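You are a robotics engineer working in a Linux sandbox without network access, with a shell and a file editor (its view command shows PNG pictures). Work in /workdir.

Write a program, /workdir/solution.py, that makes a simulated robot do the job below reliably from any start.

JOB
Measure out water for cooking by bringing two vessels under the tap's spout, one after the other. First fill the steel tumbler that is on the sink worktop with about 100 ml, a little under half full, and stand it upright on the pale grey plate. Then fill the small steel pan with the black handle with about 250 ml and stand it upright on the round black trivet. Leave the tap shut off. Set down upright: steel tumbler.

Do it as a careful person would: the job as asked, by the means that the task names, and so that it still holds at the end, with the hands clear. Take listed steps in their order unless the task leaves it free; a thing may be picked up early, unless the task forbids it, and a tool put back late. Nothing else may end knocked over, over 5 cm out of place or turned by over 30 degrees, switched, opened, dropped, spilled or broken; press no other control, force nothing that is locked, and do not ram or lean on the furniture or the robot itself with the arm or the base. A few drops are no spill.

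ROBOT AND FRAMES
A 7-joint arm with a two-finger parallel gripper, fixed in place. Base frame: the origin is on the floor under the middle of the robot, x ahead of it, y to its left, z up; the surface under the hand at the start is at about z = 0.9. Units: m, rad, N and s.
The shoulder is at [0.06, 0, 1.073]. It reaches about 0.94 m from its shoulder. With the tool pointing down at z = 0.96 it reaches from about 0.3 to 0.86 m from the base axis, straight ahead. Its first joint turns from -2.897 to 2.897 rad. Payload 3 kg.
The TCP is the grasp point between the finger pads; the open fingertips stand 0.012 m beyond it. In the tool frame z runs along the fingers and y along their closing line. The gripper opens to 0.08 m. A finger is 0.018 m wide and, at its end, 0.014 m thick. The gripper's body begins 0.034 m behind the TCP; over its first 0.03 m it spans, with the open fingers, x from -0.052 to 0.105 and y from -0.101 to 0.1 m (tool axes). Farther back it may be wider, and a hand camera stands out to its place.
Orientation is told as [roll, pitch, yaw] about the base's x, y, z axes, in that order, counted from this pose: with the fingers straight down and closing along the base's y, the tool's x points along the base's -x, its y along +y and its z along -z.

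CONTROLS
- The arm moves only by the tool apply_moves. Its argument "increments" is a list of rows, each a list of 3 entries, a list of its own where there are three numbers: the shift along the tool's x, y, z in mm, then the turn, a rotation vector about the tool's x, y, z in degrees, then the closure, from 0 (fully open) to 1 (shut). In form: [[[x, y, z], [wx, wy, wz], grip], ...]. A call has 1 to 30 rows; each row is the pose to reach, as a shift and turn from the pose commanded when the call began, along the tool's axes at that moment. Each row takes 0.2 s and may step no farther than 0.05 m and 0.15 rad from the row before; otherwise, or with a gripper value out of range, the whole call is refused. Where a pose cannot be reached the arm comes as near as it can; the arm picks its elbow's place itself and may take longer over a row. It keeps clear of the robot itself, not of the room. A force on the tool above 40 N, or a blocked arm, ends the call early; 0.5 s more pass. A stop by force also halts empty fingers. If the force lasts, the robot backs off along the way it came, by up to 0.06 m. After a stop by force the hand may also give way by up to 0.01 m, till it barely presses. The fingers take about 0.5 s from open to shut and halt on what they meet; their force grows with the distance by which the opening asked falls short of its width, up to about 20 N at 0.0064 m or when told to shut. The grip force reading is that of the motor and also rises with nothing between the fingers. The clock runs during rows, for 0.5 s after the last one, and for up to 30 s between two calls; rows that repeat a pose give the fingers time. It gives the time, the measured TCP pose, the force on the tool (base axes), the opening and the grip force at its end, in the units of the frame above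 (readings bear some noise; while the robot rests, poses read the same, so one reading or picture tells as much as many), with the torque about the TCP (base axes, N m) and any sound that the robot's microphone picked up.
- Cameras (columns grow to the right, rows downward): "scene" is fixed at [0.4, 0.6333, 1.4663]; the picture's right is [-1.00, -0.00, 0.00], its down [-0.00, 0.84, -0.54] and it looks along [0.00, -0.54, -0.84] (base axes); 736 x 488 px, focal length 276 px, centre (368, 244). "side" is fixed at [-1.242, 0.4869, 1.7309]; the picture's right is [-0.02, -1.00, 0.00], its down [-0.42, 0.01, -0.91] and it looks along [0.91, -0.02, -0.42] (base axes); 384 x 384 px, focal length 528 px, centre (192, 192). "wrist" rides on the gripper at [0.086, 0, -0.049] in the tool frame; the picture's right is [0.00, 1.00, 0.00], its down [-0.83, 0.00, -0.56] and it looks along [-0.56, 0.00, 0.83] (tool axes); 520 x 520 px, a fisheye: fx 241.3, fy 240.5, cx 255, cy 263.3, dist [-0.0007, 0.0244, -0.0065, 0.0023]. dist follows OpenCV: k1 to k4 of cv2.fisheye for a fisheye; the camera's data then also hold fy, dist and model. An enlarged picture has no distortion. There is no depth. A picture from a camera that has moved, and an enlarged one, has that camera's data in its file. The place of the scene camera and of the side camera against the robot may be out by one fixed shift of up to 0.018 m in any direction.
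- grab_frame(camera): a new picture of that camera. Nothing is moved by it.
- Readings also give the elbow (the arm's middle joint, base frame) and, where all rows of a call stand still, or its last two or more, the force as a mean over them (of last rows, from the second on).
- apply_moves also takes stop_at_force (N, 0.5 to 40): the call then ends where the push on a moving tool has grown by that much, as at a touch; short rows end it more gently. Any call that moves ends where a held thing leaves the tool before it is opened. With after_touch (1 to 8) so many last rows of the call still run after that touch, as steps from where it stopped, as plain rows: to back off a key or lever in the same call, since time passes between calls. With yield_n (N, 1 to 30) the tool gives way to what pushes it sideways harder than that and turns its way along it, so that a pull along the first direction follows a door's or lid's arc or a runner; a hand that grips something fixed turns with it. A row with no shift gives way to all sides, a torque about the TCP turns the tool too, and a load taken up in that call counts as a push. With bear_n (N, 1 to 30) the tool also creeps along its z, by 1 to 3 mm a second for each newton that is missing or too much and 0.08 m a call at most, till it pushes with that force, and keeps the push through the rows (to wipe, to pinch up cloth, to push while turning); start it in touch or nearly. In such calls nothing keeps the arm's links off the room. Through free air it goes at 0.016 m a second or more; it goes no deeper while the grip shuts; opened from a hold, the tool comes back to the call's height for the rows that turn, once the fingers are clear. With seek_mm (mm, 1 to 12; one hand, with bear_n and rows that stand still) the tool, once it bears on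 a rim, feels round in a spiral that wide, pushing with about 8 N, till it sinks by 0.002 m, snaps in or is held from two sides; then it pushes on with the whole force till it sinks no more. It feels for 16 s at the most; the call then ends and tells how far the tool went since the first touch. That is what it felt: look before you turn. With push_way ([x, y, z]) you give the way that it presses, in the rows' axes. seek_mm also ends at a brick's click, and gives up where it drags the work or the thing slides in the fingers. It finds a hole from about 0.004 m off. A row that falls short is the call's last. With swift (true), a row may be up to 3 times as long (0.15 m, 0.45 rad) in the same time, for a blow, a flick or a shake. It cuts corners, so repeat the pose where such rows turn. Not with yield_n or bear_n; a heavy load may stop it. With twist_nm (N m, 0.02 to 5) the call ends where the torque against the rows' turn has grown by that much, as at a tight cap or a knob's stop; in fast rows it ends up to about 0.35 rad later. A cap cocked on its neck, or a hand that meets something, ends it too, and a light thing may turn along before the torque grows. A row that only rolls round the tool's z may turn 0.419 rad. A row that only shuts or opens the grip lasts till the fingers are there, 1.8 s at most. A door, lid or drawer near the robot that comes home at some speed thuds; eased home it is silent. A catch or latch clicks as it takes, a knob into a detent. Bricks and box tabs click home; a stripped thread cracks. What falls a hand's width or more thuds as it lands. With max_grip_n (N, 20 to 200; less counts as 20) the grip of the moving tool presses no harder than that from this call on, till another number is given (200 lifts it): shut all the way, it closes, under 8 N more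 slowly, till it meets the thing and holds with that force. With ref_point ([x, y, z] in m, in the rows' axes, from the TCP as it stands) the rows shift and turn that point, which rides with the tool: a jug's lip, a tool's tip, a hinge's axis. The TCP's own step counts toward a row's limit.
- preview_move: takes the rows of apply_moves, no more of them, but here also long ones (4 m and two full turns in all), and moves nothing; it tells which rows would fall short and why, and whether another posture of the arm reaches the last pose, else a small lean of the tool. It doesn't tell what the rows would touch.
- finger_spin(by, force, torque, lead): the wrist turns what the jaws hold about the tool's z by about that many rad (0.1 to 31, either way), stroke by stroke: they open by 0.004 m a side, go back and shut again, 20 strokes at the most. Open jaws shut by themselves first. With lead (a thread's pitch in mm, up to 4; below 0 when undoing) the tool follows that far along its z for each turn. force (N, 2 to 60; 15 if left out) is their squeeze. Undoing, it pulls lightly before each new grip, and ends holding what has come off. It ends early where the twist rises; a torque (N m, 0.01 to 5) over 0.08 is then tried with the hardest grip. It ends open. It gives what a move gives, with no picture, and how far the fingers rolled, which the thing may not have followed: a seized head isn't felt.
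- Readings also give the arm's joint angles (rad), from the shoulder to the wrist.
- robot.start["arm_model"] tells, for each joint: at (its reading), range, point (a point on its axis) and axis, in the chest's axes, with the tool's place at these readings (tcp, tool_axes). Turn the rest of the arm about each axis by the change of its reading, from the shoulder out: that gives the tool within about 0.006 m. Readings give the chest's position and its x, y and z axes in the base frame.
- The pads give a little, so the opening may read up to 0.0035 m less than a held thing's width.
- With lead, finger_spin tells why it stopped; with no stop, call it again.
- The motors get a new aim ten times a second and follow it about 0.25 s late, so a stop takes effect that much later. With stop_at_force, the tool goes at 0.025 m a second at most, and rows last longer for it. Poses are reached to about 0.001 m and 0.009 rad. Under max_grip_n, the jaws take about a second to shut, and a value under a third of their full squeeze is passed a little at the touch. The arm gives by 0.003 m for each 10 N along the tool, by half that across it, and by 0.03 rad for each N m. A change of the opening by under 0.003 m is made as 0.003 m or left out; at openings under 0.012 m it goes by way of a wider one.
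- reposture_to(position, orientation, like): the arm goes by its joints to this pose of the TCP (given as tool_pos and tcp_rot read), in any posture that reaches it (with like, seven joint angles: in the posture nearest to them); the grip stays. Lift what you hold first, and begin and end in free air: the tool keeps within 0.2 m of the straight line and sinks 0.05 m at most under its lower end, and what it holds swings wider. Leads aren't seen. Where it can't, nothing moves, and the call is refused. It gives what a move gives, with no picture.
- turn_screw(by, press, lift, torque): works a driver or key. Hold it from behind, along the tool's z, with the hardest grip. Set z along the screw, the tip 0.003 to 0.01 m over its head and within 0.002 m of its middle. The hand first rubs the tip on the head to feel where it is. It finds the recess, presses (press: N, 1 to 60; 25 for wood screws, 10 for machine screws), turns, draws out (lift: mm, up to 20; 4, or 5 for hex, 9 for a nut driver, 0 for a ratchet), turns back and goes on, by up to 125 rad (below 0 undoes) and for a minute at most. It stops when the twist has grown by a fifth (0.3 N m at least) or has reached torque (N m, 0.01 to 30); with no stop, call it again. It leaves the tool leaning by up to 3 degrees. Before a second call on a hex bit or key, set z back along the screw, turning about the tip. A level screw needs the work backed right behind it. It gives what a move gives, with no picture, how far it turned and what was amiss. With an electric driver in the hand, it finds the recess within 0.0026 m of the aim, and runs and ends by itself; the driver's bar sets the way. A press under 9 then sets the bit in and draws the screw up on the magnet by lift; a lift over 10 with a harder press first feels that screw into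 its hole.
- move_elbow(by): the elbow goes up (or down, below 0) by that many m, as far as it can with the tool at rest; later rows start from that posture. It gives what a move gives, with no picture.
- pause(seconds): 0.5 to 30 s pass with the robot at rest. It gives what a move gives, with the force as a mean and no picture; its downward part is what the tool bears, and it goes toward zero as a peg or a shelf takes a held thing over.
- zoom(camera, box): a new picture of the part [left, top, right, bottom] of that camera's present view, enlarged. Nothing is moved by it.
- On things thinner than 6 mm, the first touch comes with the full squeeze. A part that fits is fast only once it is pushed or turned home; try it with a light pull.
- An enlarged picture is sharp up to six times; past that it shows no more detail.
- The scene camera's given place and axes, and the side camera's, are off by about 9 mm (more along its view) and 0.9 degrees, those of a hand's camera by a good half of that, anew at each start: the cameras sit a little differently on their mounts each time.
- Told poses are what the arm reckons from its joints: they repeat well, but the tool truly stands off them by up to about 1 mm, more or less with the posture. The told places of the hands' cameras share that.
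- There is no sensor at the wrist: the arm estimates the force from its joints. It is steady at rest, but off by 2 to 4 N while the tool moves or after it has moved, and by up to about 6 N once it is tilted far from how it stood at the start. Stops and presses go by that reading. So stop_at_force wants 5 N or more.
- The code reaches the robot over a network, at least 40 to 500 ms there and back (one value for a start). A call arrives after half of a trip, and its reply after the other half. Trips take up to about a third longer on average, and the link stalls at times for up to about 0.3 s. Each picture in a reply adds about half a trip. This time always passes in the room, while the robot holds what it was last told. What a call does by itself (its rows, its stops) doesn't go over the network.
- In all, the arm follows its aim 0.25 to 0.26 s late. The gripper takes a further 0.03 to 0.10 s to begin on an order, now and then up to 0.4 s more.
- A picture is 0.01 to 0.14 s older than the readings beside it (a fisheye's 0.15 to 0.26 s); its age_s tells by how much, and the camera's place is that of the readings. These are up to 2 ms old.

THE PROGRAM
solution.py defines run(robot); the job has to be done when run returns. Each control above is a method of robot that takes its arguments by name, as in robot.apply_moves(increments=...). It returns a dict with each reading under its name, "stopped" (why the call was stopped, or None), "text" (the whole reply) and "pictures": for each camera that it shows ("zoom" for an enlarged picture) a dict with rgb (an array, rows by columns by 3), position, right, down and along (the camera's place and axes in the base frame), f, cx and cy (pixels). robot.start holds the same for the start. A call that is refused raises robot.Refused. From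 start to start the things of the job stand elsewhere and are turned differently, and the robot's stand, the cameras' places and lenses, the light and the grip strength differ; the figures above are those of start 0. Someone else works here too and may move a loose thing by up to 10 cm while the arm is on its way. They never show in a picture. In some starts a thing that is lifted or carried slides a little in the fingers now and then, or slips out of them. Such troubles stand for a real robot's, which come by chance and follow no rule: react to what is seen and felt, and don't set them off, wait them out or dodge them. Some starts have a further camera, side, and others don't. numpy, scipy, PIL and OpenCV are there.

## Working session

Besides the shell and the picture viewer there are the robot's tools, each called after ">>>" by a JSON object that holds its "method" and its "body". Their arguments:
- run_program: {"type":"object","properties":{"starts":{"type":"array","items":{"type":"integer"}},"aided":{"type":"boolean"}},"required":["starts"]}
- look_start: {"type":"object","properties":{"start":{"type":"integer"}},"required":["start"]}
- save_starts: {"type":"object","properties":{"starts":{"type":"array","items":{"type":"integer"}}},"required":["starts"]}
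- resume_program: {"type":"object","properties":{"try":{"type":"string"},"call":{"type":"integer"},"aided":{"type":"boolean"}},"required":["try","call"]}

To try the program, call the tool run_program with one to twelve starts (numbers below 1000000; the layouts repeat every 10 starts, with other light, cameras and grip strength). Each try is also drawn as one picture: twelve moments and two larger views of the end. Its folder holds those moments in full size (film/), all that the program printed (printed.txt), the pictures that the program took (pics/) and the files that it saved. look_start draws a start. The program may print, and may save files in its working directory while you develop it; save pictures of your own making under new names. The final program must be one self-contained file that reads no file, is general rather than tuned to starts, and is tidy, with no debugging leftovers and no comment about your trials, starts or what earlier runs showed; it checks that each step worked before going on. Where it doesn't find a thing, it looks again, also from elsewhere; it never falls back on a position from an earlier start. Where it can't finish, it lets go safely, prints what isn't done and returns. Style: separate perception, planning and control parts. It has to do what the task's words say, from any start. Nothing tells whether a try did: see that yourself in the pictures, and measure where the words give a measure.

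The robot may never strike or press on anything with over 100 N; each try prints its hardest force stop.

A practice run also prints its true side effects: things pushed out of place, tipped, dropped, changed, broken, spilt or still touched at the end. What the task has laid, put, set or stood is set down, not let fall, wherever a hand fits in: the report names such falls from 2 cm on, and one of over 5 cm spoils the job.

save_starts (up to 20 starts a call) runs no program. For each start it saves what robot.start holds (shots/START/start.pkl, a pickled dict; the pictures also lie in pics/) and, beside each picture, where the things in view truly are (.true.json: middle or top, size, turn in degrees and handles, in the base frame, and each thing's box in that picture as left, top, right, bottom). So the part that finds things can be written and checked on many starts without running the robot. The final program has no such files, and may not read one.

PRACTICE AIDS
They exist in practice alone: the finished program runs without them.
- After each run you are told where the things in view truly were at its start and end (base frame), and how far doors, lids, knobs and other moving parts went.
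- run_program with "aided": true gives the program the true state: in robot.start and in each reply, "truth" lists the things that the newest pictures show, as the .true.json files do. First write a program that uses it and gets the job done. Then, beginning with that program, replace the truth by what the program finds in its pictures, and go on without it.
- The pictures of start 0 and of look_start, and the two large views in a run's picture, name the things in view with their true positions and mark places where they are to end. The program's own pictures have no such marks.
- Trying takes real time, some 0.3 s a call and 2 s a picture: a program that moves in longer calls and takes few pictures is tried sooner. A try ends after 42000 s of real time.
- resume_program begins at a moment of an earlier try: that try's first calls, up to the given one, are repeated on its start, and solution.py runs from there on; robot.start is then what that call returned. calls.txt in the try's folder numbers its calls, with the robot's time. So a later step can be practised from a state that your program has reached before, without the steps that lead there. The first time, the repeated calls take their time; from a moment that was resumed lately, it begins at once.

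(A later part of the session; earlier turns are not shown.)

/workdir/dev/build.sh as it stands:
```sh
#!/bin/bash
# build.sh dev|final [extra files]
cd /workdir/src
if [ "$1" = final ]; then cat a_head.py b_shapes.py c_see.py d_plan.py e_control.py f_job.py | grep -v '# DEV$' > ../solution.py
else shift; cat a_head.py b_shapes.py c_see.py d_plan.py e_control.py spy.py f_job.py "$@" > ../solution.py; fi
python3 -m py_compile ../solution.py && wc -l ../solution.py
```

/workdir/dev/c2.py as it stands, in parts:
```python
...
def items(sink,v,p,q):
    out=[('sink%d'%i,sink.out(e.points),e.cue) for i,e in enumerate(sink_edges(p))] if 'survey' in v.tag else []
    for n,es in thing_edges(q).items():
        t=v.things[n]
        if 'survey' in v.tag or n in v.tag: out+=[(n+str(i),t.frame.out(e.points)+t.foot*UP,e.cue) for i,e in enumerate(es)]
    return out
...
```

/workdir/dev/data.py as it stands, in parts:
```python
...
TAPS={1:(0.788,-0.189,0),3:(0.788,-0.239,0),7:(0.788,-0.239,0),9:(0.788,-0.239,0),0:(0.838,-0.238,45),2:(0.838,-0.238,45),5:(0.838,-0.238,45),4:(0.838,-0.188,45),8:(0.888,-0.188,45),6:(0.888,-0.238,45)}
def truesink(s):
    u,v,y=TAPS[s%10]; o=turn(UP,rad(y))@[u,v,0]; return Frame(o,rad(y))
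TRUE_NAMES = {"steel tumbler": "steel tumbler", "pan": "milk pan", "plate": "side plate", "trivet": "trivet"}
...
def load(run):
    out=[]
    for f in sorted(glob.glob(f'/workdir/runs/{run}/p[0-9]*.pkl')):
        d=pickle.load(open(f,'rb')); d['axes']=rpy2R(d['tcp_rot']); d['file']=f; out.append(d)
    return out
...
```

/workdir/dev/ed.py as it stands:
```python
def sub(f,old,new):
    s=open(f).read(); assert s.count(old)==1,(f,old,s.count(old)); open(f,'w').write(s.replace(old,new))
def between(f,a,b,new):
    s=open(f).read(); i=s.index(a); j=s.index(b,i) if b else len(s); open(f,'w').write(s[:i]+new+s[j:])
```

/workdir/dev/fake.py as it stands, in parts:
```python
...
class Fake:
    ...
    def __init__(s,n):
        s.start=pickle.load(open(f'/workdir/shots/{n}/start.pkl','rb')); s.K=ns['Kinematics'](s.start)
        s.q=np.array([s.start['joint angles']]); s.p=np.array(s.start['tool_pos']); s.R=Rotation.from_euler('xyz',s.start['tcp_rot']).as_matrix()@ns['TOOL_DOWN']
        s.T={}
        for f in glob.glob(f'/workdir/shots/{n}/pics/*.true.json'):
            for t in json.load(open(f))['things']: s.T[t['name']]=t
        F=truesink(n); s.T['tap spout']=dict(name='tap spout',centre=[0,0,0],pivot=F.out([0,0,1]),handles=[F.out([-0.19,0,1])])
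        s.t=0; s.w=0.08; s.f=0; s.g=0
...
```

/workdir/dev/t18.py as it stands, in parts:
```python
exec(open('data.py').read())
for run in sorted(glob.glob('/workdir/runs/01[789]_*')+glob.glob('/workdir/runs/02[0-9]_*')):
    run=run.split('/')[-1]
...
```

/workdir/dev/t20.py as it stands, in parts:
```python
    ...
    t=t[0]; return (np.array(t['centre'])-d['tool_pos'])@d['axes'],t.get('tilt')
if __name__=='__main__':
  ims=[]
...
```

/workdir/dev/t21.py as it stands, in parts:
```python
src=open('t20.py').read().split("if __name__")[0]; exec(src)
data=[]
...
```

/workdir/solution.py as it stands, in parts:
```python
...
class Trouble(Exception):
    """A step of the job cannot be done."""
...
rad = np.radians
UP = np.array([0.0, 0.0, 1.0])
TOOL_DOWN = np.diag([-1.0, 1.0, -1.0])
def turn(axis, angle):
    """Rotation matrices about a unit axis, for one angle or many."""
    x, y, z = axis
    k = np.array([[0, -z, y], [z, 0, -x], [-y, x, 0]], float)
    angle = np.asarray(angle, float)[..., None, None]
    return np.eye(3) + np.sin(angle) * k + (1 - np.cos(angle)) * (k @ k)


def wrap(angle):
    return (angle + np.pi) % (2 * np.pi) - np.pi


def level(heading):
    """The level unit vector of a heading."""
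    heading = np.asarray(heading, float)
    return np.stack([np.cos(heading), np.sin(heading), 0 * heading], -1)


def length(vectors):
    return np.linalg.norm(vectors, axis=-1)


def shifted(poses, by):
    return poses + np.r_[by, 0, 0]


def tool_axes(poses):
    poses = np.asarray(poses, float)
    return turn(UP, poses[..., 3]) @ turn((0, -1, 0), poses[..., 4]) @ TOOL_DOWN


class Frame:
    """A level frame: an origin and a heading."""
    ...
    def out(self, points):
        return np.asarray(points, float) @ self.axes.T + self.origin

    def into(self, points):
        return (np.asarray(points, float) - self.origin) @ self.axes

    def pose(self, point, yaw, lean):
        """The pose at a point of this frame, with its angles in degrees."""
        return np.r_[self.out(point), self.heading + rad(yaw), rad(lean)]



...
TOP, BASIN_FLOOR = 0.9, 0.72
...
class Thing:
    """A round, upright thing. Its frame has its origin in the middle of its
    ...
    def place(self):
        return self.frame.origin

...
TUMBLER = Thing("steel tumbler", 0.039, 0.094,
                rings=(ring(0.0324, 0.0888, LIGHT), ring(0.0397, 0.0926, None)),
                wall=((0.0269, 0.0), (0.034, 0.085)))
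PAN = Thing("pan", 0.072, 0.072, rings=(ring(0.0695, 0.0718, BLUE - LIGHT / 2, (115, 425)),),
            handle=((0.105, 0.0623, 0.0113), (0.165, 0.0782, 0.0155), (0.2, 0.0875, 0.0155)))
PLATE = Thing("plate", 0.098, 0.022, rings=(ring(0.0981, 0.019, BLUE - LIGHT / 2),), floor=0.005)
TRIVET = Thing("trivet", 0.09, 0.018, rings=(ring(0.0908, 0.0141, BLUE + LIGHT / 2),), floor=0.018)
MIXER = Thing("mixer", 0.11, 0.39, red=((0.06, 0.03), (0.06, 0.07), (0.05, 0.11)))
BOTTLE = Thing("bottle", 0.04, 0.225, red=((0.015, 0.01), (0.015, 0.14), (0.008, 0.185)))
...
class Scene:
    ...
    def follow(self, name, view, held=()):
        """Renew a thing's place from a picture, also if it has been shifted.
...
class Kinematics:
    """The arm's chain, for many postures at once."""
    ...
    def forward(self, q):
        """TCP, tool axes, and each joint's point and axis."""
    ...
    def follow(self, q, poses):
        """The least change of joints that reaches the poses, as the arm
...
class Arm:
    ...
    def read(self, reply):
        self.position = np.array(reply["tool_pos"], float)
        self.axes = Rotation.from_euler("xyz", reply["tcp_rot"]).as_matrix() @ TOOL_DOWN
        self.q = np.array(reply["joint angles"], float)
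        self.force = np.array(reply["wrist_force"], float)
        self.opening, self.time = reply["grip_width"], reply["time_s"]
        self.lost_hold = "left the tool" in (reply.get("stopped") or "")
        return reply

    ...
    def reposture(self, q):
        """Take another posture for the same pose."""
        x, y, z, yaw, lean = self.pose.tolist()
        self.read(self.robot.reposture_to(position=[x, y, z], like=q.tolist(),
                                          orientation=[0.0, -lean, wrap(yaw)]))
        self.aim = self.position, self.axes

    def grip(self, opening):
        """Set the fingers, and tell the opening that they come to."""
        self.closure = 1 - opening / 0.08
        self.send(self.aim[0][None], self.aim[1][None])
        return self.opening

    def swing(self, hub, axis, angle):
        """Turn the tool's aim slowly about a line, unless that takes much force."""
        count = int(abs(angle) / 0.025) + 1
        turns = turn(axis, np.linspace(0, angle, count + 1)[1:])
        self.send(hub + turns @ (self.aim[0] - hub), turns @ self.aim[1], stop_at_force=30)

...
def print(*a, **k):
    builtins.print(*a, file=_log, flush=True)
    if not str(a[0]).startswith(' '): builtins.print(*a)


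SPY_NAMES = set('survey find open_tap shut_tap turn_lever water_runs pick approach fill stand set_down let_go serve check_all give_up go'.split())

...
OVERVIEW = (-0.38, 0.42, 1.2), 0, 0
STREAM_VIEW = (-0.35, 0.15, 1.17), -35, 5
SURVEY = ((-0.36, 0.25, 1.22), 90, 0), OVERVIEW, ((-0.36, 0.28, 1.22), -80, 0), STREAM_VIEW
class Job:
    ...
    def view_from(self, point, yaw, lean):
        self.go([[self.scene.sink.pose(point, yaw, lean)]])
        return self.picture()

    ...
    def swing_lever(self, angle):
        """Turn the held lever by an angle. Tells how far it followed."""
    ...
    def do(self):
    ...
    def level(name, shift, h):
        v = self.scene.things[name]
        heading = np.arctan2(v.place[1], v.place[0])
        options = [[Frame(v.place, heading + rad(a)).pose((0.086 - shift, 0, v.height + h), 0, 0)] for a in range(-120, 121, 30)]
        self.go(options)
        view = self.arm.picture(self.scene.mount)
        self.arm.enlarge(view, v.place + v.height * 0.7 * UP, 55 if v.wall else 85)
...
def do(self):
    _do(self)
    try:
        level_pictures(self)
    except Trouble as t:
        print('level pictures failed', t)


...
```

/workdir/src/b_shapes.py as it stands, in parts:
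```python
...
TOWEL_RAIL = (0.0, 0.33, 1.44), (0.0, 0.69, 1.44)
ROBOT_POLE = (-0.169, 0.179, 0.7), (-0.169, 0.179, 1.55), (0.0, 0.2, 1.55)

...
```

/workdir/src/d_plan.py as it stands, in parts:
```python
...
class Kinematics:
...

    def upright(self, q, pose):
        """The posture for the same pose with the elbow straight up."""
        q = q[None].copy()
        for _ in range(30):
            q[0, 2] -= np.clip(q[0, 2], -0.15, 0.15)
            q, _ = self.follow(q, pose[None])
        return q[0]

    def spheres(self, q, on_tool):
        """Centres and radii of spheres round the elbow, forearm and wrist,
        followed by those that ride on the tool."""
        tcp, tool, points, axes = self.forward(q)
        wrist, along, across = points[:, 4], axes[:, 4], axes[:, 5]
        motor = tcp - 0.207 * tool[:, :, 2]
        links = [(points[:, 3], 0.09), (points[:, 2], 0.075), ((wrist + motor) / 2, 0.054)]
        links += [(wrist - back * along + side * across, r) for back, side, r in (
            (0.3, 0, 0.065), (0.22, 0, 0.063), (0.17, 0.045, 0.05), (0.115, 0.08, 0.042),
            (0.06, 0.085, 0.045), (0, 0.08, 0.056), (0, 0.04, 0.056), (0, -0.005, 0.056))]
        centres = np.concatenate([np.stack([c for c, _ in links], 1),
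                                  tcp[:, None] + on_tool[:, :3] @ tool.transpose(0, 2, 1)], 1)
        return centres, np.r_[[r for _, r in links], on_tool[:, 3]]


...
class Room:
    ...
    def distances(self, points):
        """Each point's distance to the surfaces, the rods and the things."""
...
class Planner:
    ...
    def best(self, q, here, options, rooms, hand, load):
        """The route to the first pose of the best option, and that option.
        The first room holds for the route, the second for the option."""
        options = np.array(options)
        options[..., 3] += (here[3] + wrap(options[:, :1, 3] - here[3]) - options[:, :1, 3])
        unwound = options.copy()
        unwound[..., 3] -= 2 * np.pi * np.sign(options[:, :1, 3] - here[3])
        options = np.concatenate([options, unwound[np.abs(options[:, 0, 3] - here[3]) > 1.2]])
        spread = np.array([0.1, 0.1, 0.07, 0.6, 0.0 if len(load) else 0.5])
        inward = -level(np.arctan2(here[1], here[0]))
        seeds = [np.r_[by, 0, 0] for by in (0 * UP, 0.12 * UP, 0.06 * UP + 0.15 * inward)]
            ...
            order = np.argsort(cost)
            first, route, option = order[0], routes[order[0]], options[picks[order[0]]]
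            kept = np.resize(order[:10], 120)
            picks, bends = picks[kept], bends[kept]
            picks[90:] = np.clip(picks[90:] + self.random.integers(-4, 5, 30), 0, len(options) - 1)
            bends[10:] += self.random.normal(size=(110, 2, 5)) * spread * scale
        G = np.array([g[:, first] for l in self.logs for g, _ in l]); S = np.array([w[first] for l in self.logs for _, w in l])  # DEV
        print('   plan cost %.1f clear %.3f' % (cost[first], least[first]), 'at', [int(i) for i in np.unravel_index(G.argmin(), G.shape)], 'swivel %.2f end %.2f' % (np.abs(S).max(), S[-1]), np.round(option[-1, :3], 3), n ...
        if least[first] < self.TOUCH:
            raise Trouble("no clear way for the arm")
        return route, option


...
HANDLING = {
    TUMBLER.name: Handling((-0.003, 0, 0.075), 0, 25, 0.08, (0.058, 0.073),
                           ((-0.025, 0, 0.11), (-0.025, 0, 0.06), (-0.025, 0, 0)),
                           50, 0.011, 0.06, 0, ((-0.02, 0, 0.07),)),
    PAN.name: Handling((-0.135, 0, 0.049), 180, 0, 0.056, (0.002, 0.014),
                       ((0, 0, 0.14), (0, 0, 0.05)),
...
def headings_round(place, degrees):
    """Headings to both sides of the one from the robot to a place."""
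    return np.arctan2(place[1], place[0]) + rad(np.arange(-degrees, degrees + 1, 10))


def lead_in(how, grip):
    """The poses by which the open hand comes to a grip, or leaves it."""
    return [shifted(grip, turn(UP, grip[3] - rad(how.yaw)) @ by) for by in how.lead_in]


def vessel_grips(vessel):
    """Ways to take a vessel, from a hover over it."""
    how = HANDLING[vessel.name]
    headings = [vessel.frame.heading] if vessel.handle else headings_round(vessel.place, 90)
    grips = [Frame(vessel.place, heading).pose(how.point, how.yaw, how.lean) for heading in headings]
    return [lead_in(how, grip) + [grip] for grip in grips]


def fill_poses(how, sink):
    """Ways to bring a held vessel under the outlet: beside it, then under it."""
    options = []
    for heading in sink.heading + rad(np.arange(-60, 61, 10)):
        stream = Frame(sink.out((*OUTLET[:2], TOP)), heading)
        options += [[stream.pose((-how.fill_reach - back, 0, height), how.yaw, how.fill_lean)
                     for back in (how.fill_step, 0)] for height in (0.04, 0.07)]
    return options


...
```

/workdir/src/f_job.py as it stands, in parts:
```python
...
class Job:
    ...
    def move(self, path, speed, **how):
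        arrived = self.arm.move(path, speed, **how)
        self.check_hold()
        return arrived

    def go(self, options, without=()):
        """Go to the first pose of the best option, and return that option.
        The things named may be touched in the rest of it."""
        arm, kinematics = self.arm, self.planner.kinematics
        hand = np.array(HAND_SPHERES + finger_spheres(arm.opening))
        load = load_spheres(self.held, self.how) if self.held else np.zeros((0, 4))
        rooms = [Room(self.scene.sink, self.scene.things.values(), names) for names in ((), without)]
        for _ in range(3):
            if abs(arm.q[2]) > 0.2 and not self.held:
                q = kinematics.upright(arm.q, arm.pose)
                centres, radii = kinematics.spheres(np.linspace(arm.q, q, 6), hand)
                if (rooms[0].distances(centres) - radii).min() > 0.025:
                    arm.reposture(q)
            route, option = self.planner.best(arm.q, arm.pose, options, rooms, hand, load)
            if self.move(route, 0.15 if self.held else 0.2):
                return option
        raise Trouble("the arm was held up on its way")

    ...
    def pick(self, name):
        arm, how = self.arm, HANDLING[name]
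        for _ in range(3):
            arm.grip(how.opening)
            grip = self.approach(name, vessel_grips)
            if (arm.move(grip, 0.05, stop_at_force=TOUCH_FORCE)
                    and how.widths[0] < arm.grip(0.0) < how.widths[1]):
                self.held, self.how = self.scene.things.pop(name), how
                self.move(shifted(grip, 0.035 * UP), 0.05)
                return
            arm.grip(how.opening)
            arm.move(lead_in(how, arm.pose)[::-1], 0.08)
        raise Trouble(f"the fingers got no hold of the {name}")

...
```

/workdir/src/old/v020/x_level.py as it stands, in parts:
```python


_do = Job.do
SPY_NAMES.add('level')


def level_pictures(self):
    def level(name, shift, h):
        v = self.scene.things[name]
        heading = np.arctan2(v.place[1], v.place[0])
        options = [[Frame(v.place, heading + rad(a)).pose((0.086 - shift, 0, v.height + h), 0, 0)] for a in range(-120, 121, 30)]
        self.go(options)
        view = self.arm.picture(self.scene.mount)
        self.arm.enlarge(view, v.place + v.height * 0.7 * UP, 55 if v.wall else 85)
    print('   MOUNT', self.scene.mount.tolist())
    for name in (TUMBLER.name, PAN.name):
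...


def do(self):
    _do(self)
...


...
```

```bash
cd /workdir/dev; ./build.sh final; cp ../solution.py /tmp/final_try.py; cat > mc.py <<'EOF'
# planning only: the job on a kinematic stand-in, over made-up layouts
import sys,pickle,os,time,traceback,numpy as np
from scipy.spatial.transform import Rotation
ns={'__name__':'sol'}
import types; mod=types.ModuleType('sol'); sys.modules['sol']=mod; ns=mod.__dict__
exec(open('/tmp/final_try.py').read(),ns); globals().update({k:v for k,v in ns.items() if not k.startswith('__')})
ns['time']=types.SimpleNamespace(sleep=lambda s:None)
def stack(): return [f.name for f in traceback.extract_stack()]
class Fake:
    class Refused(Exception): pass
    def __init__(s,n):
        s.start=pickle.load(open(f'/workdir/shots/{n}/start.pkl','rb')); s.K=Kinematics(s.start)
        s.q=np.array([s.start['joint angles']]); s.p=np.array(s.start['tool_pos']); s.R=Rotation.from_euler('xyz',s.start['tcp_rot']).as_matrix()@TOOL_DOWN
        s.t=0; s.w=0.08; s.width=0
    def reply(s,stopped=None):
        p,R,_,_=s.K.forward(s.q)
        return dict(time_s=s.t,tool_pos=p[0].tolist(),tcp_rot=Rotation.from_matrix(R[0]@TOOL_DOWN).as_euler('xyz').tolist(),wrist_force=[0,0,-0.07*s.t],grip_width=s.w,stopped=stopped,**{'joint angles':s.q[0]})
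    def apply_moves(s,increments,**k):
        assert len(increments)<=30
        lp,lR=s.p,s.R
        for sh,w,g in increments:
            p=s.p+s.R@np.array(sh)/1000; R=s.R@Rotation.from_rotvec(w,degrees=True).as_matrix()
            assert np.linalg.norm(p-lp)<=0.05 and Rotation.from_matrix(lR.T@R).magnitude()<=0.15
            lp,lR=p,R
            old=ns['tool_axes']; ns['tool_axes']=lambda _:R[None]
            s.q,e=s.K.follow(s.q,np.r_[p,0,0][None]); ns['tool_axes']=old
            s.t+=0.2; s.w=max(0.08*(1-g),s.width)
        s.t+=0.8
        P,RR,_,_=s.K.forward(s.q); s.p,s.R=P[0],RR[0]
        return s.reply('force' if 'stop_at_force' in k and 'set_down' in stack() else None)
    def reposture_to(s,position,orientation,like): s.q=np.array([like]); s.t+=2; return s.reply()
    def pause(s,seconds): s.t+=seconds+0.8; return s.reply()
class J(Job):
    def picture(s): return None
    def find_sink(s): s.scene.sink=s.sink
    def survey(s):
        s.scene.things={"unseen": Thing("unseen", 0.45, 0.23).at(s.sink.out((-0.2, 0.7, TOP)))}
        for spec in SURVEY: s.view_from(*spec)
        s.scene.things=dict(s.truth)
    def look_at(s,name):
        if name in s.moves: s.scene.things[name]=s.moves.pop(name)
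        return True
    def water_runs(s): s.view_from(*STREAM_VIEW); return s.lever>0.02
    def seat_lever(s): s.swing_lever(-s.lever); s.lever=0.0; return True
    def turn_lever(s,g): s.robot.width=0.012; s.stage='lever'; return Job.turn_lever(s,g)
    def pick(s,name): s.robot.width=0.066 if 'tum' in name else 0.006; s.stage='pick '+name; Job.pick(s,name)
    def fill(s,a): s.stage='fill '+s.held.name; return Job.fill(s,a)
    def stand(s,n): s.stage='stand '+n; Job.stand(s,n)
    def check_all(s): s.stage='check'; s.view_from(*OVERVIEW)
def gap(a,b):
    (ma,ra),(mb,rb)=a.discs,b.discs
    d=length(ma[:,None,:2]-mb[None,:,:2])-ra[:,None]-rb[None]
    near=(ma[:,None,2]<b.place[2]+b.height+0.012)&(mb[None,:,2]<a.place[2]+a.height+0.012)
    return d[near].min() if near.any() else 1
def fits(t,others,sink):
    u,v,_=sink.into(t.place); m,r=t.discs
    return -0.53+0.6*t.radius<u<-0.05-t.radius*0.5 and v>0.25+t.radius*0.5 and sink.into(m)[:,0].max()<-0.02 and all(gap(t,o)>0.008 for o in others if o.name!=t.name)
def layout(seed):
    g=np.random.default_rng(seed); U=g.uniform
    h=g.choice([0,45]); u=g.choice([0.788,0.838]) if h==0 else g.choice([0.788,0.838,0.888]); v=g.choice([-0.188,-0.238])
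    sink=Frame(turn(UP,rad(h))@[u,v,0],rad(h))
    at=lambda sh,u,v,hd=0: sh.at(sink.out((u,v,TOP)),sink.heading+rad(hd))
    while True:
        hd=g.choice([0,0,180,U(-180,180)])+U(-8,8)
        T=[at(MIXER,-0.11,0.86),at(BOTTLE,0,0.4),at(TUMBLER,U(-0.17,-0.08),U(0.28,0.39)),at(PLATE,U(-0.22,-0.16),U(0.51,0.59)),at(TRIVET,U(-0.46,-0.39),U(0.55,0.64)),
           at(PAN,U(-0.38,-0.27),U(0.31,0.35),hd)]
        if all(fits(t,T,sink) for t in T[2:]): break
    moves={}; k=g.choice([2,5,2,5,3,4,-1])
    if k>0:
        for _ in range(100):
            t=T[k]; m=t.at(t.place+U(0.05,0.1)*level(U(0,7)),t.frame.heading+rad(U(-5,5)))
            if fits(m,T,sink): moves[t.name]=m; break
    return h,u,v,sink,{t.name:t for t in T},moves
def show(things,sink): return ' '.join('%s(%.2f,%.2f%s)'%(t.name[:3],*sink.into(t.place)[:2],',%.0f'%np.degrees(wrap(t.frame.heading-sink.heading)) if t.handle else '') for t in things if t.rings)
if __name__=='__main__':
    ns['print']=lambda *a,**k:None
    for seed in map(int,sys.argv[1:]):
        h,u,v,sink,truth,moves=layout(seed)
        r=Fake(1 if h==0 else 0); j=J(r); j.sink,j.truth,j.moves,j.stage=sink,truth,dict(moves),'survey'; t0=time.time()
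        try: j.do(); res='ok'
        except Trouble as e: res='FAIL at %s: %s'%(j.stage,e)
        print(seed,res,(h,u,v),show(truth.values(),sink),'moved',show(moves.values(),sink),'t %.0f cpu %.0f'%(r.t,time.time()-t0),flush=True)
EOF
export OMP_NUM_THREADS=1 OPENBLAS_NUM_THREADS=1; (timeout 560 python3 mc.py $(seq 0 2 78) > /tmp/mc0.txt 2>&1 &  timeout 560 python3 mc.py $(seq 1 2 79) > /tmp/mc1.txt 2>&1; wait); sort -n /tmp/mc0.txt /tmp/mc1.txt | sed 's/np.int64//;s/np.float64//g'
```

```text
1269 ../solution.py
0 ok ((45), (0.838), (-0.238)) ste(-0.10,0.38) pla(-0.18,0.57) tri(-0.42,0.63) pan(-0.29,0.31,-8) moved ste(-0.12,0.33) t 206 cpu 12
1 FAIL at stand plate: no clear way for the arm ((0), (0.838), (-0.238)) ste(-0.14,0.33) pla(-0.17,0.54) tri(-0.42,0.55) pan(-0.30,0.33,-121) moved tri(-0.47,0.63) t 76 cpu 6
2 ok ((45), (0.788), (-0.188)) ste(-0.12,0.36) pla(-0.21,0.51) tri(-0.44,0.61) pan(-0.32,0.32,-7) moved tri(-0.44,0.67) t 208 cpu 12
3 ok ((45), (0.788), (-0.188)) ste(-0.16,0.33) pla(-0.19,0.52) tri(-0.41,0.56) pan(-0.34,0.33,1) moved ste(-0.21,0.29) t 204 cpu 11
4 FAIL at stand plate: no clear way for the arm ((45), (0.888), (-0.238)) ste(-0.13,0.34) pla(-0.16,0.54) tri(-0.44,0.60) pan(-0.31,0.35,-132) moved pan(-0.26,0.31,-132) t 75 cpu 5
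5 ok ((45), (0.888), (-0.188)) ste(-0.17,0.32) pla(-0.20,0.51) tri(-0.46,0.64) pan(-0.31,0.32,2) moved pan(-0.37,0.35,4) t 203 cpu 11
6 ok ((0), (0.838), (-0.238)) ste(-0.08,0.35) pla(-0.18,0.54) tri(-0.41,0.56) pan(-0.37,0.34,-2) moved tri(-0.41,0.61) t 200 cpu 12
7 ok ((45), (0.838), (-0.238)) ste(-0.12,0.39) pla(-0.17,0.56) tri(-0.39,0.57) pan(-0.36,0.33,-88) moved pan(-0.32,0.31,-88) t 199 cpu 11
8 ok ((45), (0.788), (-0.188)) ste(-0.09,0.32) pla(-0.19,0.54) tri(-0.45,0.59) pan(-0.35,0.32,-61) moved pan(-0.41,0.31,-60) t 206 cpu 11
9 ok ((0), (0.838), (-0.238)) ste(-0.11,0.38) pla(-0.17,0.58) tri(-0.46,0.59) pan(-0.33,0.31,4) moved pla(-0.15,0.52) t 201 cpu 11
10 ok ((45), (0.888), (-0.188)) ste(-0.12,0.29) pla(-0.18,0.58) tri(-0.43,0.64) pan(-0.29,0.32,-6) moved tri(-0.40,0.55) t 203 cpu 12
11 FAIL at pick pan: no clear way for the arm ((0), (0.788), (-0.238)) ste(-0.16,0.38) pla(-0.22,0.52) tri(-0.39,0.61) pan(-0.34,0.33,-8) moved pan(-0.41,0.29,-4) t 98 cpu 7
12 ok ((45), (0.788), (-0.238)) ste(-0.14,0.31) pla(-0.18,0.52) tri(-0.40,0.63) pan(-0.38,0.33,-117) moved pan(-0.41,0.38,-117) t 201 cpu 11
13 ok ((45), (0.888), (-0.238)) ste(-0.08,0.28) pla(-0.18,0.59) tri(-0.45,0.57) pan(-0.32,0.34,4) moved  t 197 cpu 10
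14 ok ((0), (0.838), (-0.238)) ste(-0.11,0.34) pla(-0.17,0.57) tri(-0.43,0.60) pan(-0.30,0.31,6) moved ste(-0.12,0.28) t 198 cpu 12
15 ok ((45), (0.888), (-0.238)) ste(-0.12,0.30) pla(-0.18,0.54) tri(-0.43,0.64) pan(-0.29,0.34,-63) moved ste(-0.07,0.35) t 201 cpu 11
16 ok ((45), (0.838), (-0.238)) ste(-0.11,0.28) pla(-0.17,0.58) tri(-0.46,0.62) pan(-0.36,0.34,-2) moved pan(-0.28,0.31,2) t 199 cpu 12
17 ok ((45), (0.888), (-0.188)) ste(-0.15,0.32) pla(-0.19,0.56) tri(-0.41,0.55) pan(-0.35,0.33,-2) moved pan(-0.43,0.31,-7) t 198 cpu 11
18 ok ((45), (0.838), (-0.188)) ste(-0.08,0.34) pla(-0.18,0.56) tri(-0.43,0.56) pan(-0.35,0.34,173) moved pla(-0.10,0.56) t 202 cpu 11
19 ok ((45), (0.838), (-0.188)) ste(-0.14,0.36) pla(-0.17,0.55) tri(-0.44,0.63) pan(-0.28,0.33,-88) moved tri(-0.39,0.65) t 203 cpu 12
20 ok ((45), (0.788), (-0.188)) ste(-0.13,0.29) pla(-0.21,0.59) tri(-0.41,0.59) pan(-0.31,0.32,0) moved pla(-0.17,0.57) t 207 cpu 11
21 ok ((0), (0.838), (-0.188)) ste(-0.11,0.39) pla(-0.19,0.52) tri(-0.39,0.61) pan(-0.36,0.34,173) moved pan(-0.30,0.32,175) t 205 cpu 12
22 ok ((45), (0.838), (-0.238)) ste(-0.13,0.39) pla(-0.17,0.58) tri(-0.46,0.60) pan(-0.31,0.31,2) moved ste(-0.18,0.41) t 204 cpu 12
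23 ok ((0), (0.838), (-0.188)) ste(-0.11,0.37) pla(-0.21,0.53) tri(-0.41,0.59) pan(-0.33,0.32,174) moved pan(-0.37,0.39,173) t 210 cpu 11
24 ok ((0), (0.788), (-0.238)) ste(-0.12,0.34) pla(-0.17,0.52) tri(-0.41,0.62) pan(-0.30,0.33,0) moved tri(-0.37,0.59) t 200 cpu 11
25 ok ((45), (0.788), (-0.238)) ste(-0.17,0.30) pla(-0.16,0.57) tri(-0.45,0.57) pan(-0.30,0.35,-2) moved ste(-0.08,0.32) t 208 cpu 11
26 ok ((45), (0.838), (-0.238)) ste(-0.10,0.34) pla(-0.18,0.52) tri(-0.42,0.57) pan(-0.32,0.32,3) moved ste(-0.13,0.29) t 202 cpu 11
27 ok ((0), (0.838), (-0.188)) ste(-0.09,0.37) pla(-0.22,0.53) tri(-0.44,0.63) pan(-0.34,0.32,-3) moved ste(-0.10,0.30) t 199 cpu 11
28 ok ((45), (0.888), (-0.188)) ste(-0.17,0.32) pla(-0.17,0.59) tri(-0.42,0.62) pan(-0.34,0.34,88) moved pla(-0.12,0.57) t 203 cpu 11
29 ok ((45), (0.788), (-0.238)) ste(-0.15,0.37) pla(-0.19,0.51) tri(-0.39,0.63) pan(-0.34,0.33,2) moved  t 205 cpu 11
30 ok ((0), (0.788), (-0.238)) ste(-0.10,0.38) pla(-0.20,0.52) tri(-0.43,0.60) pan(-0.35,0.34,1) moved tri(-0.39,0.69) t 202 cpu 11
31 ok ((45), (0.888), (-0.188)) ste(-0.16,0.31) pla(-0.20,0.51) tri(-0.40,0.63) pan(-0.32,0.34,-1) moved pan(-0.40,0.31,-4) t 201 cpu 12
32 ok ((45), (0.788), (-0.238)) ste(-0.11,0.39) pla(-0.16,0.56) tri(-0.40,0.59) pan(-0.35,0.33,177) moved pan(-0.39,0.42,178) t 218 cpu 11
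33 ok ((45), (0.838), (-0.188)) ste(-0.10,0.37) pla(-0.22,0.55) tri(-0.43,0.59) pan(-0.37,0.35,-147) moved ste(-0.07,0.28) t 207 cpu 11
34 ok ((0), (0.788), (-0.188)) ste(-0.13,0.37) pla(-0.17,0.58) tri(-0.42,0.64) pan(-0.28,0.34,-90) moved ste(-0.15,0.29) t 204 cpu 11
35 FAIL at pick pan: no clear way for the arm ((0), (0.788), (-0.238)) ste(-0.16,0.28) pla(-0.19,0.58) tri(-0.40,0.63) pan(-0.29,0.32,7) moved pan(-0.34,0.37,11) t 98 cpu 7
36 ok ((0), (0.788), (-0.188)) ste(-0.11,0.34) pla(-0.19,0.58) tri(-0.44,0.56) pan(-0.34,0.33,-2) moved ste(-0.10,0.43) t 200 cpu 11
37 ok ((0), (0.838), (-0.238)) ste(-0.15,0.31) pla(-0.18,0.52) tri(-0.44,0.60) pan(-0.31,0.33,3) moved ste(-0.09,0.32) t 200 cpu 11
38 ok ((0), (0.788), (-0.188)) ste(-0.09,0.28) pla(-0.17,0.55) tri(-0.43,0.59) pan(-0.37,0.31,2) moved tri(-0.41,0.67) t 207 cpu 11
39 ok ((45), (0.838), (-0.188)) ste(-0.10,0.36) pla(-0.19,0.52) tri(-0.43,0.60) pan(-0.34,0.32,4) moved ste(-0.15,0.37) t 207 cpu 12
40 ok ((45), (0.888), (-0.188)) ste(-0.11,0.38) pla(-0.19,0.54) tri(-0.42,0.62) pan(-0.37,0.31,173) moved ste(-0.11,0.32) t 205 cpu 11
41 ok ((45), (0.888), (-0.238)) ste(-0.09,0.32) pla(-0.19,0.56) tri(-0.44,0.61) pan(-0.30,0.34,-129) moved ste(-0.16,0.30) t 200 cpu 11
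42 ok ((0), (0.838), (-0.238)) ste(-0.16,0.39) pla(-0.17,0.57) tri(-0.45,0.59) pan(-0.34,0.35,3) moved tri(-0.38,0.62) t 200 cpu 11
43 ok ((45), (0.838), (-0.188)) ste(-0.12,0.30) pla(-0.17,0.53) tri(-0.43,0.59) pan(-0.27,0.35,5) moved pan(-0.31,0.40,0) t 208 cpu 11
44 ok ((45), (0.788), (-0.238)) ste(-0.16,0.37) pla(-0.21,0.54) tri(-0.41,0.61) pan(-0.27,0.33,8) moved ste(-0.09,0.31) t 208 cpu 11
45 ok ((45), (0.838), (-0.238)) ste(-0.13,0.37) pla(-0.17,0.56) tri(-0.46,0.55) pan(-0.37,0.34,88) moved pan(-0.40,0.29,87) t 204 cpu 11
46 ok ((45), (0.888), (-0.188)) ste(-0.09,0.29) pla(-0.18,0.57) tri(-0.42,0.62) pan(-0.28,0.33,2) moved pan(-0.23,0.33,1) t 201 cpu 10
47 ok ((0), (0.838), (-0.238)) ste(-0.08,0.32) pla(-0.21,0.58) tri(-0.42,0.57) pan(-0.30,0.34,-19) moved  t 194 cpu 10
48 ok ((0), (0.788), (-0.188)) ste(-0.11,0.37) pla(-0.18,0.55) tri(-0.41,0.57) pan(-0.37,0.31,-177) moved ste(-0.09,0.44) t 212 cpu 11
49 ok ((0), (0.788), (-0.238)) ste(-0.12,0.28) pla(-0.21,0.57) tri(-0.46,0.63) pan(-0.34,0.31,-39) moved tri(-0.41,0.60) t 195 cpu 11
50 ok ((45), (0.888), (-0.238)) ste(-0.15,0.35) pla(-0.22,0.55) tri(-0.43,0.57) pan(-0.27,0.33,25) moved pan(-0.32,0.39,24) t 200 cpu 11
51 ok ((0), (0.838), (-0.238)) ste(-0.10,0.30) pla(-0.17,0.57) tri(-0.43,0.59) pan(-0.28,0.34,-4) moved ste(-0.16,0.32) t 200 cpu 11
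52 ok ((45), (0.838), (-0.188)) ste(-0.12,0.39) pla(-0.20,0.51) tri(-0.44,0.64) pan(-0.28,0.33,172) moved pan(-0.23,0.32,168) t 213 cpu 11
53 ok ((45), (0.788), (-0.238)) ste(-0.10,0.38) pla(-0.18,0.52) tri(-0.40,0.58) pan(-0.37,0.31,-5) moved pla(-0.23,0.47) t 212 cpu 11
54 ok ((0), (0.788), (-0.188)) ste(-0.14,0.37) pla(-0.16,0.53) tri(-0.41,0.61) pan(-0.29,0.31,4) moved pan(-0.31,0.36,6) t 198 cpu 11
55 ok ((45), (0.888), (-0.238)) ste(-0.13,0.36) pla(-0.18,0.59) tri(-0.46,0.59) pan(-0.34,0.33,-106) moved ste(-0.20,0.39) t 196 cpu 11
56 ok ((0), (0.838), (-0.188)) ste(-0.12,0.31) pla(-0.18,0.54) tri(-0.42,0.57) pan(-0.38,0.33,4) moved pla(-0.13,0.52) t 200 cpu 11
57 ok ((0), (0.838), (-0.238)) ste(-0.13,0.30) pla(-0.19,0.57) tri(-0.44,0.58) pan(-0.36,0.33,-3) moved pan(-0.37,0.38,-2) t 196 cpu 11
58 ok ((45), (0.788), (-0.238)) ste(-0.09,0.30) pla(-0.20,0.52) tri(-0.42,0.63) pan(-0.32,0.32,-97) moved  t 203 cpu 10
59 ok ((45), (0.838), (-0.238)) ste(-0.15,0.30) pla(-0.22,0.59) tri(-0.45,0.63) pan(-0.33,0.34,-140) moved  t 200 cpu 11
60 ok ((0), (0.788), (-0.188)) ste(-0.09,0.34) pla(-0.16,0.59) tri(-0.43,0.58) pan(-0.31,0.31,8) moved ste(-0.12,0.39) t 198 cpu 12
61 ok ((0), (0.788), (-0.238)) ste(-0.13,0.39) pla(-0.16,0.59) tri(-0.45,0.61) pan(-0.31,0.33,65) moved pla(-0.17,0.67) t 208 cpu 11
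62 ok ((0), (0.838), (-0.238)) ste(-0.11,0.38) pla(-0.19,0.58) tri(-0.40,0.57) pan(-0.29,0.31,177) moved pan(-0.37,0.32,180) t 204 cpu 12
63 ok ((0), (0.838), (-0.238)) ste(-0.15,0.30) pla(-0.20,0.53) tri(-0.43,0.64) pan(-0.33,0.33,-109) moved ste(-0.20,0.35) t 202 cpu 12
64 ok ((45), (0.888), (-0.238)) ste(-0.12,0.34) pla(-0.17,0.56) tri(-0.42,0.60) pan(-0.29,0.34,7) moved ste(-0.09,0.30) t 201 cpu 12
65 ok ((0), (0.788), (-0.238)) ste(-0.09,0.35) pla(-0.20,0.51) tri(-0.45,0.55) pan(-0.35,0.31,176) moved pan(-0.41,0.35,179) t 205 cpu 12
66 ok ((45), (0.888), (-0.188)) ste(-0.14,0.30) pla(-0.20,0.55) tri(-0.44,0.57) pan(-0.31,0.33,-135) moved tri(-0.46,0.49) t 202 cpu 12
67 ok ((45), (0.838), (-0.238)) ste(-0.12,0.33) pla(-0.20,0.54) tri(-0.45,0.63) pan(-0.36,0.31,-3) moved tri(-0.47,0.70) t 205 cpu 12
68 ok ((0), (0.788), (-0.238)) ste(-0.08,0.36) pla(-0.21,0.55) tri(-0.42,0.57) pan(-0.36,0.34,64) moved ste(-0.13,0.42) t 209 cpu 12
69 ok ((0), (0.838), (-0.238)) ste(-0.09,0.37) pla(-0.18,0.57) tri(-0.46,0.55) pan(-0.32,0.35,172) moved tri(-0.46,0.63) t 200 cpu 12
70 ok ((45), (0.838), (-0.188)) ste(-0.10,0.33) pla(-0.21,0.51) tri(-0.41,0.57) pan(-0.38,0.32,-173) moved pla(-0.17,0.55) t 204 cpu 15
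71 ok ((45), (0.788), (-0.188)) ste(-0.11,0.38) pla(-0.17,0.53) tri(-0.39,0.57) pan(-0.31,0.34,4) moved pan(-0.26,0.31,8) t 207 cpu 13
72 ok ((45), (0.888), (-0.238)) ste(-0.11,0.31) pla(-0.19,0.51) tri(-0.44,0.64) pan(-0.28,0.32,-6) moved ste(-0.15,0.36) t 201 cpu 14
73 ok ((45), (0.838), (-0.238)) ste(-0.15,0.28) pla(-0.17,0.52) tri(-0.40,0.62) pan(-0.37,0.31,8) moved tri(-0.39,0.70) t 203 cpu 17
74 ok ((0), (0.838), (-0.188)) ste(-0.17,0.30) pla(-0.17,0.52) tri(-0.45,0.57) pan(-0.34,0.33,5) moved  t 197 cpu 12
75 ok ((45), (0.788), (-0.188)) ste(-0.09,0.36) pla(-0.16,0.59) tri(-0.40,0.55) pan(-0.33,0.34,3) moved pan(-0.28,0.33,8) t 207 cpu 14
76 FAIL at pick pan: no clear way for the arm ((45), (0.888), (-0.188)) ste(-0.16,0.31) pla(-0.19,0.59) tri(-0.44,0.58) pan(-0.36,0.31,69) moved pan(-0.35,0.38,64) t 100 cpu 7
77 ok ((0), (0.838), (-0.238)) ste(-0.08,0.36) pla(-0.21,0.58) tri(-0.45,0.58) pan(-0.34,0.33,-127) moved ste(-0.13,0.38) t 196 cpu 13
78 ok ((45), (0.838), (-0.188)) ste(-0.14,0.34) pla(-0.20,0.54) tri(-0.42,0.61) pan(-0.29,0.32,12) moved  t 201 cpu 11
79 ok ((0), (0.838), (-0.238)) ste(-0.16,0.29) pla(-0.19,0.54) tri(-0.45,0.61) pan(-0.32,0.33,-7) moved ste(-0.11,0.31) t 199 cpu 13
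```

```bash
cd /workdir/dev; cat > t23.py <<'EOF'
exec(open('data.py').read())
for run in sorted(glob.glob('/workdir/runs/01[789]_*')+glob.glob('/workdir/runs/02[0-9]_*')):
    run=run.split('/')[-1]; s=int(run.split('start')[1]); sk=truesink(s)
    first={}; out={}
    for d in load(run):
        if d['grip_width']<0.05 and 'lever' not in d['tag'] and 'tap' not in d['tag'] and 0: continue
        for t in d.get('truth') or []:
            n=t['name']
            if n not in TRUE_NAMES.values(): continue
            first.setdefault(n,t); dd=np.subtract(t['centre'],first[n]['centre'])
            if abs(dd[2])<0.002 and length(dd)>0.01 and n not in out and length(dd)<0.13:
                out[n]=(np.round(dd@sk.axes,3)[:2],'dyaw %.0f'%(t['yaw']-first[n]['yaw']),d['tag'])
    print(run,TAPS[s%10],out)
EOF
python3 t23.py; python3 - <<'EOF'
import pickle; s=pickle.load(open('/workdir/shots/1/start.pkl','rb')); print(s['arm_model']['range'])
EOF
```

```text
017_start20 (0.838, -0.238, 45) {'steel tumbler': (array([0.014, 0.051]), 'dyaw 0', 'near_steel tumbler')}
017_start21 (0.788, -0.189, 0) {}
017_start22 (0.838, -0.238, 45) {}
017_start23 (0.788, -0.239, 0) {}
017_start24 (0.838, -0.188, 45) {}
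017_start25 (0.838, -0.238, 45) {'steel tumbler': (array([0.001, 0.049]), 'dyaw 0', 'near_steel tumbler')}
017_start26 (0.888, -0.238, 45) {}
017_start27 (0.788, -0.239, 0) {}
017_start28 (0.888, -0.188, 45) {'milk pan': (array([0.066, 0.004]), 'dyaw -3', 'near_pan')}
017_start29 (0.788, -0.239, 0) {}
018_start20 (0.838, -0.238, 45) {}
018_start27 (0.788, -0.239, 0) {'steel tumbler': (array([-0.036,  0.091]), 'dyaw -3', 'serve/pick/approach')}
019_start31 (0.788, -0.189, 0) {'milk pan': (array([0.044, 0.033]), 'dyaw -3', 'serve/pick/approach')}
019_start32 (0.838, -0.238, 45) {'steel tumbler': (array([0.029, 0.063]), 'dyaw 5', 'serve/pick/approach')}
019_start33 (0.788, -0.239, 0) {'steel tumbler': (array([0.004, 0.051]), 'dyaw -3', 'serve/pick/approach')}
019_start34 (0.838, -0.188, 45) {'milk pan': (array([0.069, 0.034]), 'dyaw -1', 'serve/pick/approach')}
019_start35 (0.838, -0.238, 45) {}
019_start36 (0.888, -0.238, 45) {'milk pan': (array([ 0.089, -0.006]), 'dyaw -1', 'serve/pick/approach')}
019_start38 (0.888, -0.188, 45) {}
019_start39 (0.788, -0.239, 0) {'milk pan': (array([ 0.085, -0.079]), 'dyaw -260', 'give_up/shut_tap/water_runs')}
020_start35 (0.838, -0.238, 45) {}
020_start39 (0.788, -0.239, 0) {}
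020_start40 (0.838, -0.238, 45) {}
020_start41 (0.788, -0.189, 0) {}
020_start42 (0.838, -0.238, 45) {}
020_start43 (0.788, -0.239, 0) {}
020_start44 (0.838, -0.188, 45) {}
020_start46 (0.888, -0.238, 45) {}
020_start47 (0.788, -0.239, 0) {}
020_start48 (0.888, -0.188, 45) {}
021_start11 (0.788, -0.189, 0) {}
021_start12 (0.838, -0.238, 45) {'steel tumbler': (array([0.045, 0.049]), 'dyaw 12', 'pick/approach')}
021_start13 (0.788, -0.239, 0) {}
021_start15 (0.838, -0.238, 45) {'steel tumbler': (array([-0.047, -0.03 ]), 'dyaw -2', 'pick/approach')}
022_start16 (0.888, -0.238, 45) {'milk pan': (array([0.086, 0.039]), 'dyaw -1', 'serve/pick/pick/approach')}
022_start17 (0.788, -0.239, 0) {}
022_start43 (0.788, -0.239, 0) {'steel tumbler': (array([-0.038,  0.042]), 'dyaw 3', 'serve/pick/pick/approach')}
022_start46 (0.888, -0.238, 45) {'milk pan': (array([ 0.063, -0.008]), 'dyaw 0', 'serve/pick/pick/approach')}
[[-2.86234, 2.86234], [-1.72788, 1.72788], [-2.86234, 2.86234], [0.10472, 3.03687], [-2.86234, 2.86234], [-0.57596, 3.12414], [-3.64774, 2.07694]]
```

```bash
cd /workdir/src; cat > /tmp/e.py <<'EOF'
exec(open('../dev/ed.py').read())
f='d_plan.py'
between(f,'    def upright','    def spheres','''    def swivelled(self, q, pose, angle):
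        """The posture for the same pose with the elbow so far from straight up."""
        q = q[None].copy()
        for _ in range(30):
            q[0, 2] -= np.clip(q[0, 2] - angle, -0.15, 0.15)
            q, _ = self.follow(q, pose[None])
        return q[0]

''')
sub(f,'''        """The route to the first pose of the best option, and that option.
        The first room holds for the route, the second for the option."""''','''        """The route to the first pose of the best option, that option, and
        whether they are clear. The first room holds for the route, the second
        for the option."""''')
sub(f,'''        if least[first] < self.TOUCH:
            raise Trouble("no clear way for the arm")
        return route, option
''','''        return route, option, least[first] >= self.TOUCH
''')
between(f,'def vessel_grips','def fill_poses','''def vessel_grips(vessel):
    """Ways to take a vessel, from a hover over it. At a handle that lies too
    near the robot, the wrist leans away."""
    how = HANDLING[vessel.name]
    if vessel.handle:
        reach = length((vessel.frame.out(how.point) - SHOULDER)[:2])
        lean = how.lean + np.interp(reach, (0.23, 0.3), (15, 0))
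        grips = [vessel.frame.pose(how.point, how.yaw, lean)]
    else:
        grips = [Frame(vessel.place, heading).pose(how.point, how.yaw, how.lean)
                 for heading in headings_round(vessel.place, 90)]
    return [lead_in(how, grip) + [grip] for grip in grips]


''')
sub('b_shapes.py','ROBOT_POLE =','SHOULDER = np.array([0.06, 0.0, 1.073])\nROBOT_POLE =')
f='f_job.py'
between(f,'        for _ in range(3):\n            if abs(arm.q[2])','    def picture','''        for swivel in (0.0, 0.0, 0.7, -0.7):
            if abs(arm.q[2] - swivel) > 0.2 and not self.held:
                q = kinematics.swivelled(arm.q, arm.pose, swivel)
                centres, radii = kinematics.spheres(np.linspace(arm.q, q, 12), hand)
                if (rooms[0].distances(centres) - radii).min() > 0.025:
                    arm.reposture(q)
            route, option, clear = self.planner.best(arm.q, arm.pose, options, rooms, hand, load)
            if clear and self.move(route, 0.15 if self.held else 0.2):
                return option
        raise Trouble("no clear way for the arm")

''')
sub(f,'''                self.move(shifted(grip, 0.035 * UP), 0.05)
''','''                droop = how.fill_reach * (grip[4] - rad(how.lean))
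                self.move(shifted(grip, (0.035 + droop) * UP), 0.05)
''')
EOF
python3 /tmp/e.py; cd ../dev; ./build.sh final; cp ../solution.py /tmp/final_try.py
sed -i 's/hd=g.choice(\[0,0,180,U(-180,180)\])+U(-8,8)/hd=g.choice([0,0,180,U(-180,180)])+U(-8,8)\n        if seed>=1000: hd=U(-180,180)/' mc.py
export OMP_NUM_THREADS=1 OPENBLAS_NUM_THREADS=1; (timeout 560 python3 mc.py 11 76 1 $(seq 1000 2 1070) > /tmp/mc0.txt 2>&1 &  timeout 560 python3 mc.py 35 4 $(seq 1001 2 1071) > /tmp/mc1.txt 2>&1; wait); sort -n /tmp/mc0.txt /tmp/mc1.txt | sed 's/np.int64//;s/np.float64//g' | awk '$1<1000 || $2!="ok"'; cat /tmp/mc[01].txt | wc -l
```

```text
1276 ../solution.py
1 FAIL at stand plate: no clear way for the arm ((0), (0.838), (-0.238)) ste(-0.14,0.33) pla(-0.17,0.54) tri(-0.42,0.55) pan(-0.30,0.33,-121) moved tri(-0.47,0.63) t 76 cpu 9
4 FAIL at stand plate: no clear way for the arm ((45), (0.888), (-0.238)) ste(-0.13,0.34) pla(-0.16,0.54) tri(-0.44,0.60) pan(-0.31,0.35,-132) moved pan(-0.26,0.31,-132) t 75 cpu 9
11 ok ((0), (0.788), (-0.238)) ste(-0.16,0.38) pla(-0.22,0.52) tri(-0.39,0.61) pan(-0.34,0.33,-8) moved pan(-0.41,0.29,-4) t 202 cpu 15
35 ok ((0), (0.788), (-0.238)) ste(-0.16,0.28) pla(-0.19,0.58) tri(-0.40,0.63) pan(-0.29,0.32,7) moved pan(-0.34,0.37,11) t 200 cpu 14
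76 ok ((45), (0.888), (-0.188)) ste(-0.16,0.31) pla(-0.19,0.59) tri(-0.44,0.58) pan(-0.36,0.31,69) moved pan(-0.35,0.38,64) t 214 cpu 13
1042 FAIL at stand plate: no clear way for the arm ((45), (0.838), (-0.188)) ste(-0.12,0.34) pla(-0.18,0.53) tri(-0.46,0.57) pan(-0.28,0.35,-114) moved pla(-0.17,0.61) t 80 cpu 9
1060 FAIL at pick pan: no clear way for the arm ((0), (0.838), (-0.238)) ste(-0.16,0.31) pla(-0.16,0.55) tri(-0.39,0.63) pan(-0.35,0.34,-96) moved pan(-0.27,0.38,-96) t 101 cpu 11
1061 FAIL at stand plate: no clear way for the arm ((45), (0.838), (-0.188)) ste(-0.12,0.32) pla(-0.21,0.52) tri(-0.46,0.62) pan(-0.29,0.33,-114) moved  t 80 cpu 9
1064 FAIL at pick pan: no clear way for the arm ((45), (0.788), (-0.188)) ste(-0.15,0.31) pla(-0.20,0.54) tri(-0.45,0.61) pan(-0.28,0.34,-138) moved pan(-0.31,0.39,-133) t 109 cpu 12
77
```

```bash
cd /workdir/src; cat > x_lean.py <<'EOF'


_grips = vessel_grips


def vessel_grips(vessel):
    global SHOULDER
    if vessel.handle:
        SHOULDER = vessel.frame.out((-0.135 - 0.24, 0, 0))
    return _grips(vessel)
EOF
../dev/build.sh dev x_level.py x_lean.py
```

```text
1388 ../solution.py
```

>>> {"method": "run_program", "body": {"starts": [19,14], "aided": true}}

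```text
start 19: the program ran to its end; ended at 220 s after 108 calls; force stops 0; side effects: none; picture: runs/023_start19/film.png
truly, at the start (base frame, m): steel tumbler middle [0.67, 0.102, 0.947], turned -151.0 degrees; side plate middle [0.604, 0.333, 0.911], turned -91.0 degrees; milk pan middle [0.425, 0.093, 0.949], turned 180.0 degrees; trivet middle [0.376, 0.336, 0.909], turned 78.0 degrees; tap spout middle [0.71, -0.239, 1.172], turned to 0.0 degrees (shut 0.0, open 60.0)
truly, at the end (base frame, m): steel tumbler middle [0.605, 0.331, 0.952], turned -80.0 degrees; side plate middle [0.604, 0.333, 0.911], turned -91.0 degrees; milk pan middle [0.369, 0.172, 0.949], turned 180.0 degrees; trivet middle [0.376, 0.336, 0.909], turned 78.0 degrees; tap spout middle [0.71, -0.239, 1.172], turned to 0.0 degrees (shut 0.0, open 60.0); plug middle [0.782, -0.07, 0.916], turned -90.0 degrees
truly, parts that move: tap spout turns from 0 (shut) to 60 (open) degrees: 0 at the start, 0 to 0 on the way, 0 at the end; tap lever turns from 0 (shut) to 40 (open) degrees: 0 at the start, 0 to 5 on the way, -0 at the end; mixer speed dial turns from 0 (shut) to 120 (open) degrees: 0 at the start, 0 to 0 on the way, 0 at the end; sink unit cupboard door turns from 0 (shut) to 94 (open) degrees: 0 at the start, 0 to 0 on the way, 0 at the end
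steel tumbler: 100 ml
Stopped: the fingers got no hold of the pan
Not done: 250 ml in the pan, stood on the trivet

start 14: the program ran to its end; ended at 191 s after 100 calls; force stops 0; side effects: none; picture: runs/023_start14/film.png
truly, at the start (base frame, m): steel tumbler middle [0.341, 0.62, 0.947], turned 131.0 degrees; side plate middle [0.212, 0.733, 0.911], turned -46.0 degrees; milk pan middle [0.234, 0.437, 0.949], turned -135.0 degrees; trivet middle [0.017, 0.591, 0.909], turned -130.0 degrees; tap spout middle [0.671, 0.404, 1.172], turned to 0.0 degrees (shut 0.0, open 60.0)
truly, at the end (base frame, m): steel tumbler middle [0.208, 0.729, 0.952], turned -145.0 degrees; side plate middle [0.212, 0.733, 0.911], turned -46.0 degrees; milk pan middle [0.239, 0.434, 0.949], turned -132.0 degrees; trivet middle [0.017, 0.591, 0.909], turned -130.0 degrees; tap spout middle [0.671, 0.404, 1.172], turned to 0.0 degrees (shut 0.0, open 60.0); plug middle [0.602, 0.574, 0.916], turned -45.0 degrees
truly, parts that move: tap spout turns from 0 (shut) to 60 (open) degrees: 0 at the start, 0 to 0 on the way, 0 at the end; tap lever turns from 0 (shut) to 40 (open) degrees: 0 at the start, 0 to 5.7 on the way, 0 at the end; mixer speed dial turns from 0 (shut) to 120 (open) degrees: 0 at the start, 0 to 0 on the way, 0 at the end
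steel tumbler: 101 ml
Stopped: the fingers got no hold of the pan
Not done: 250 ml in the pan, stood on the trivet
```

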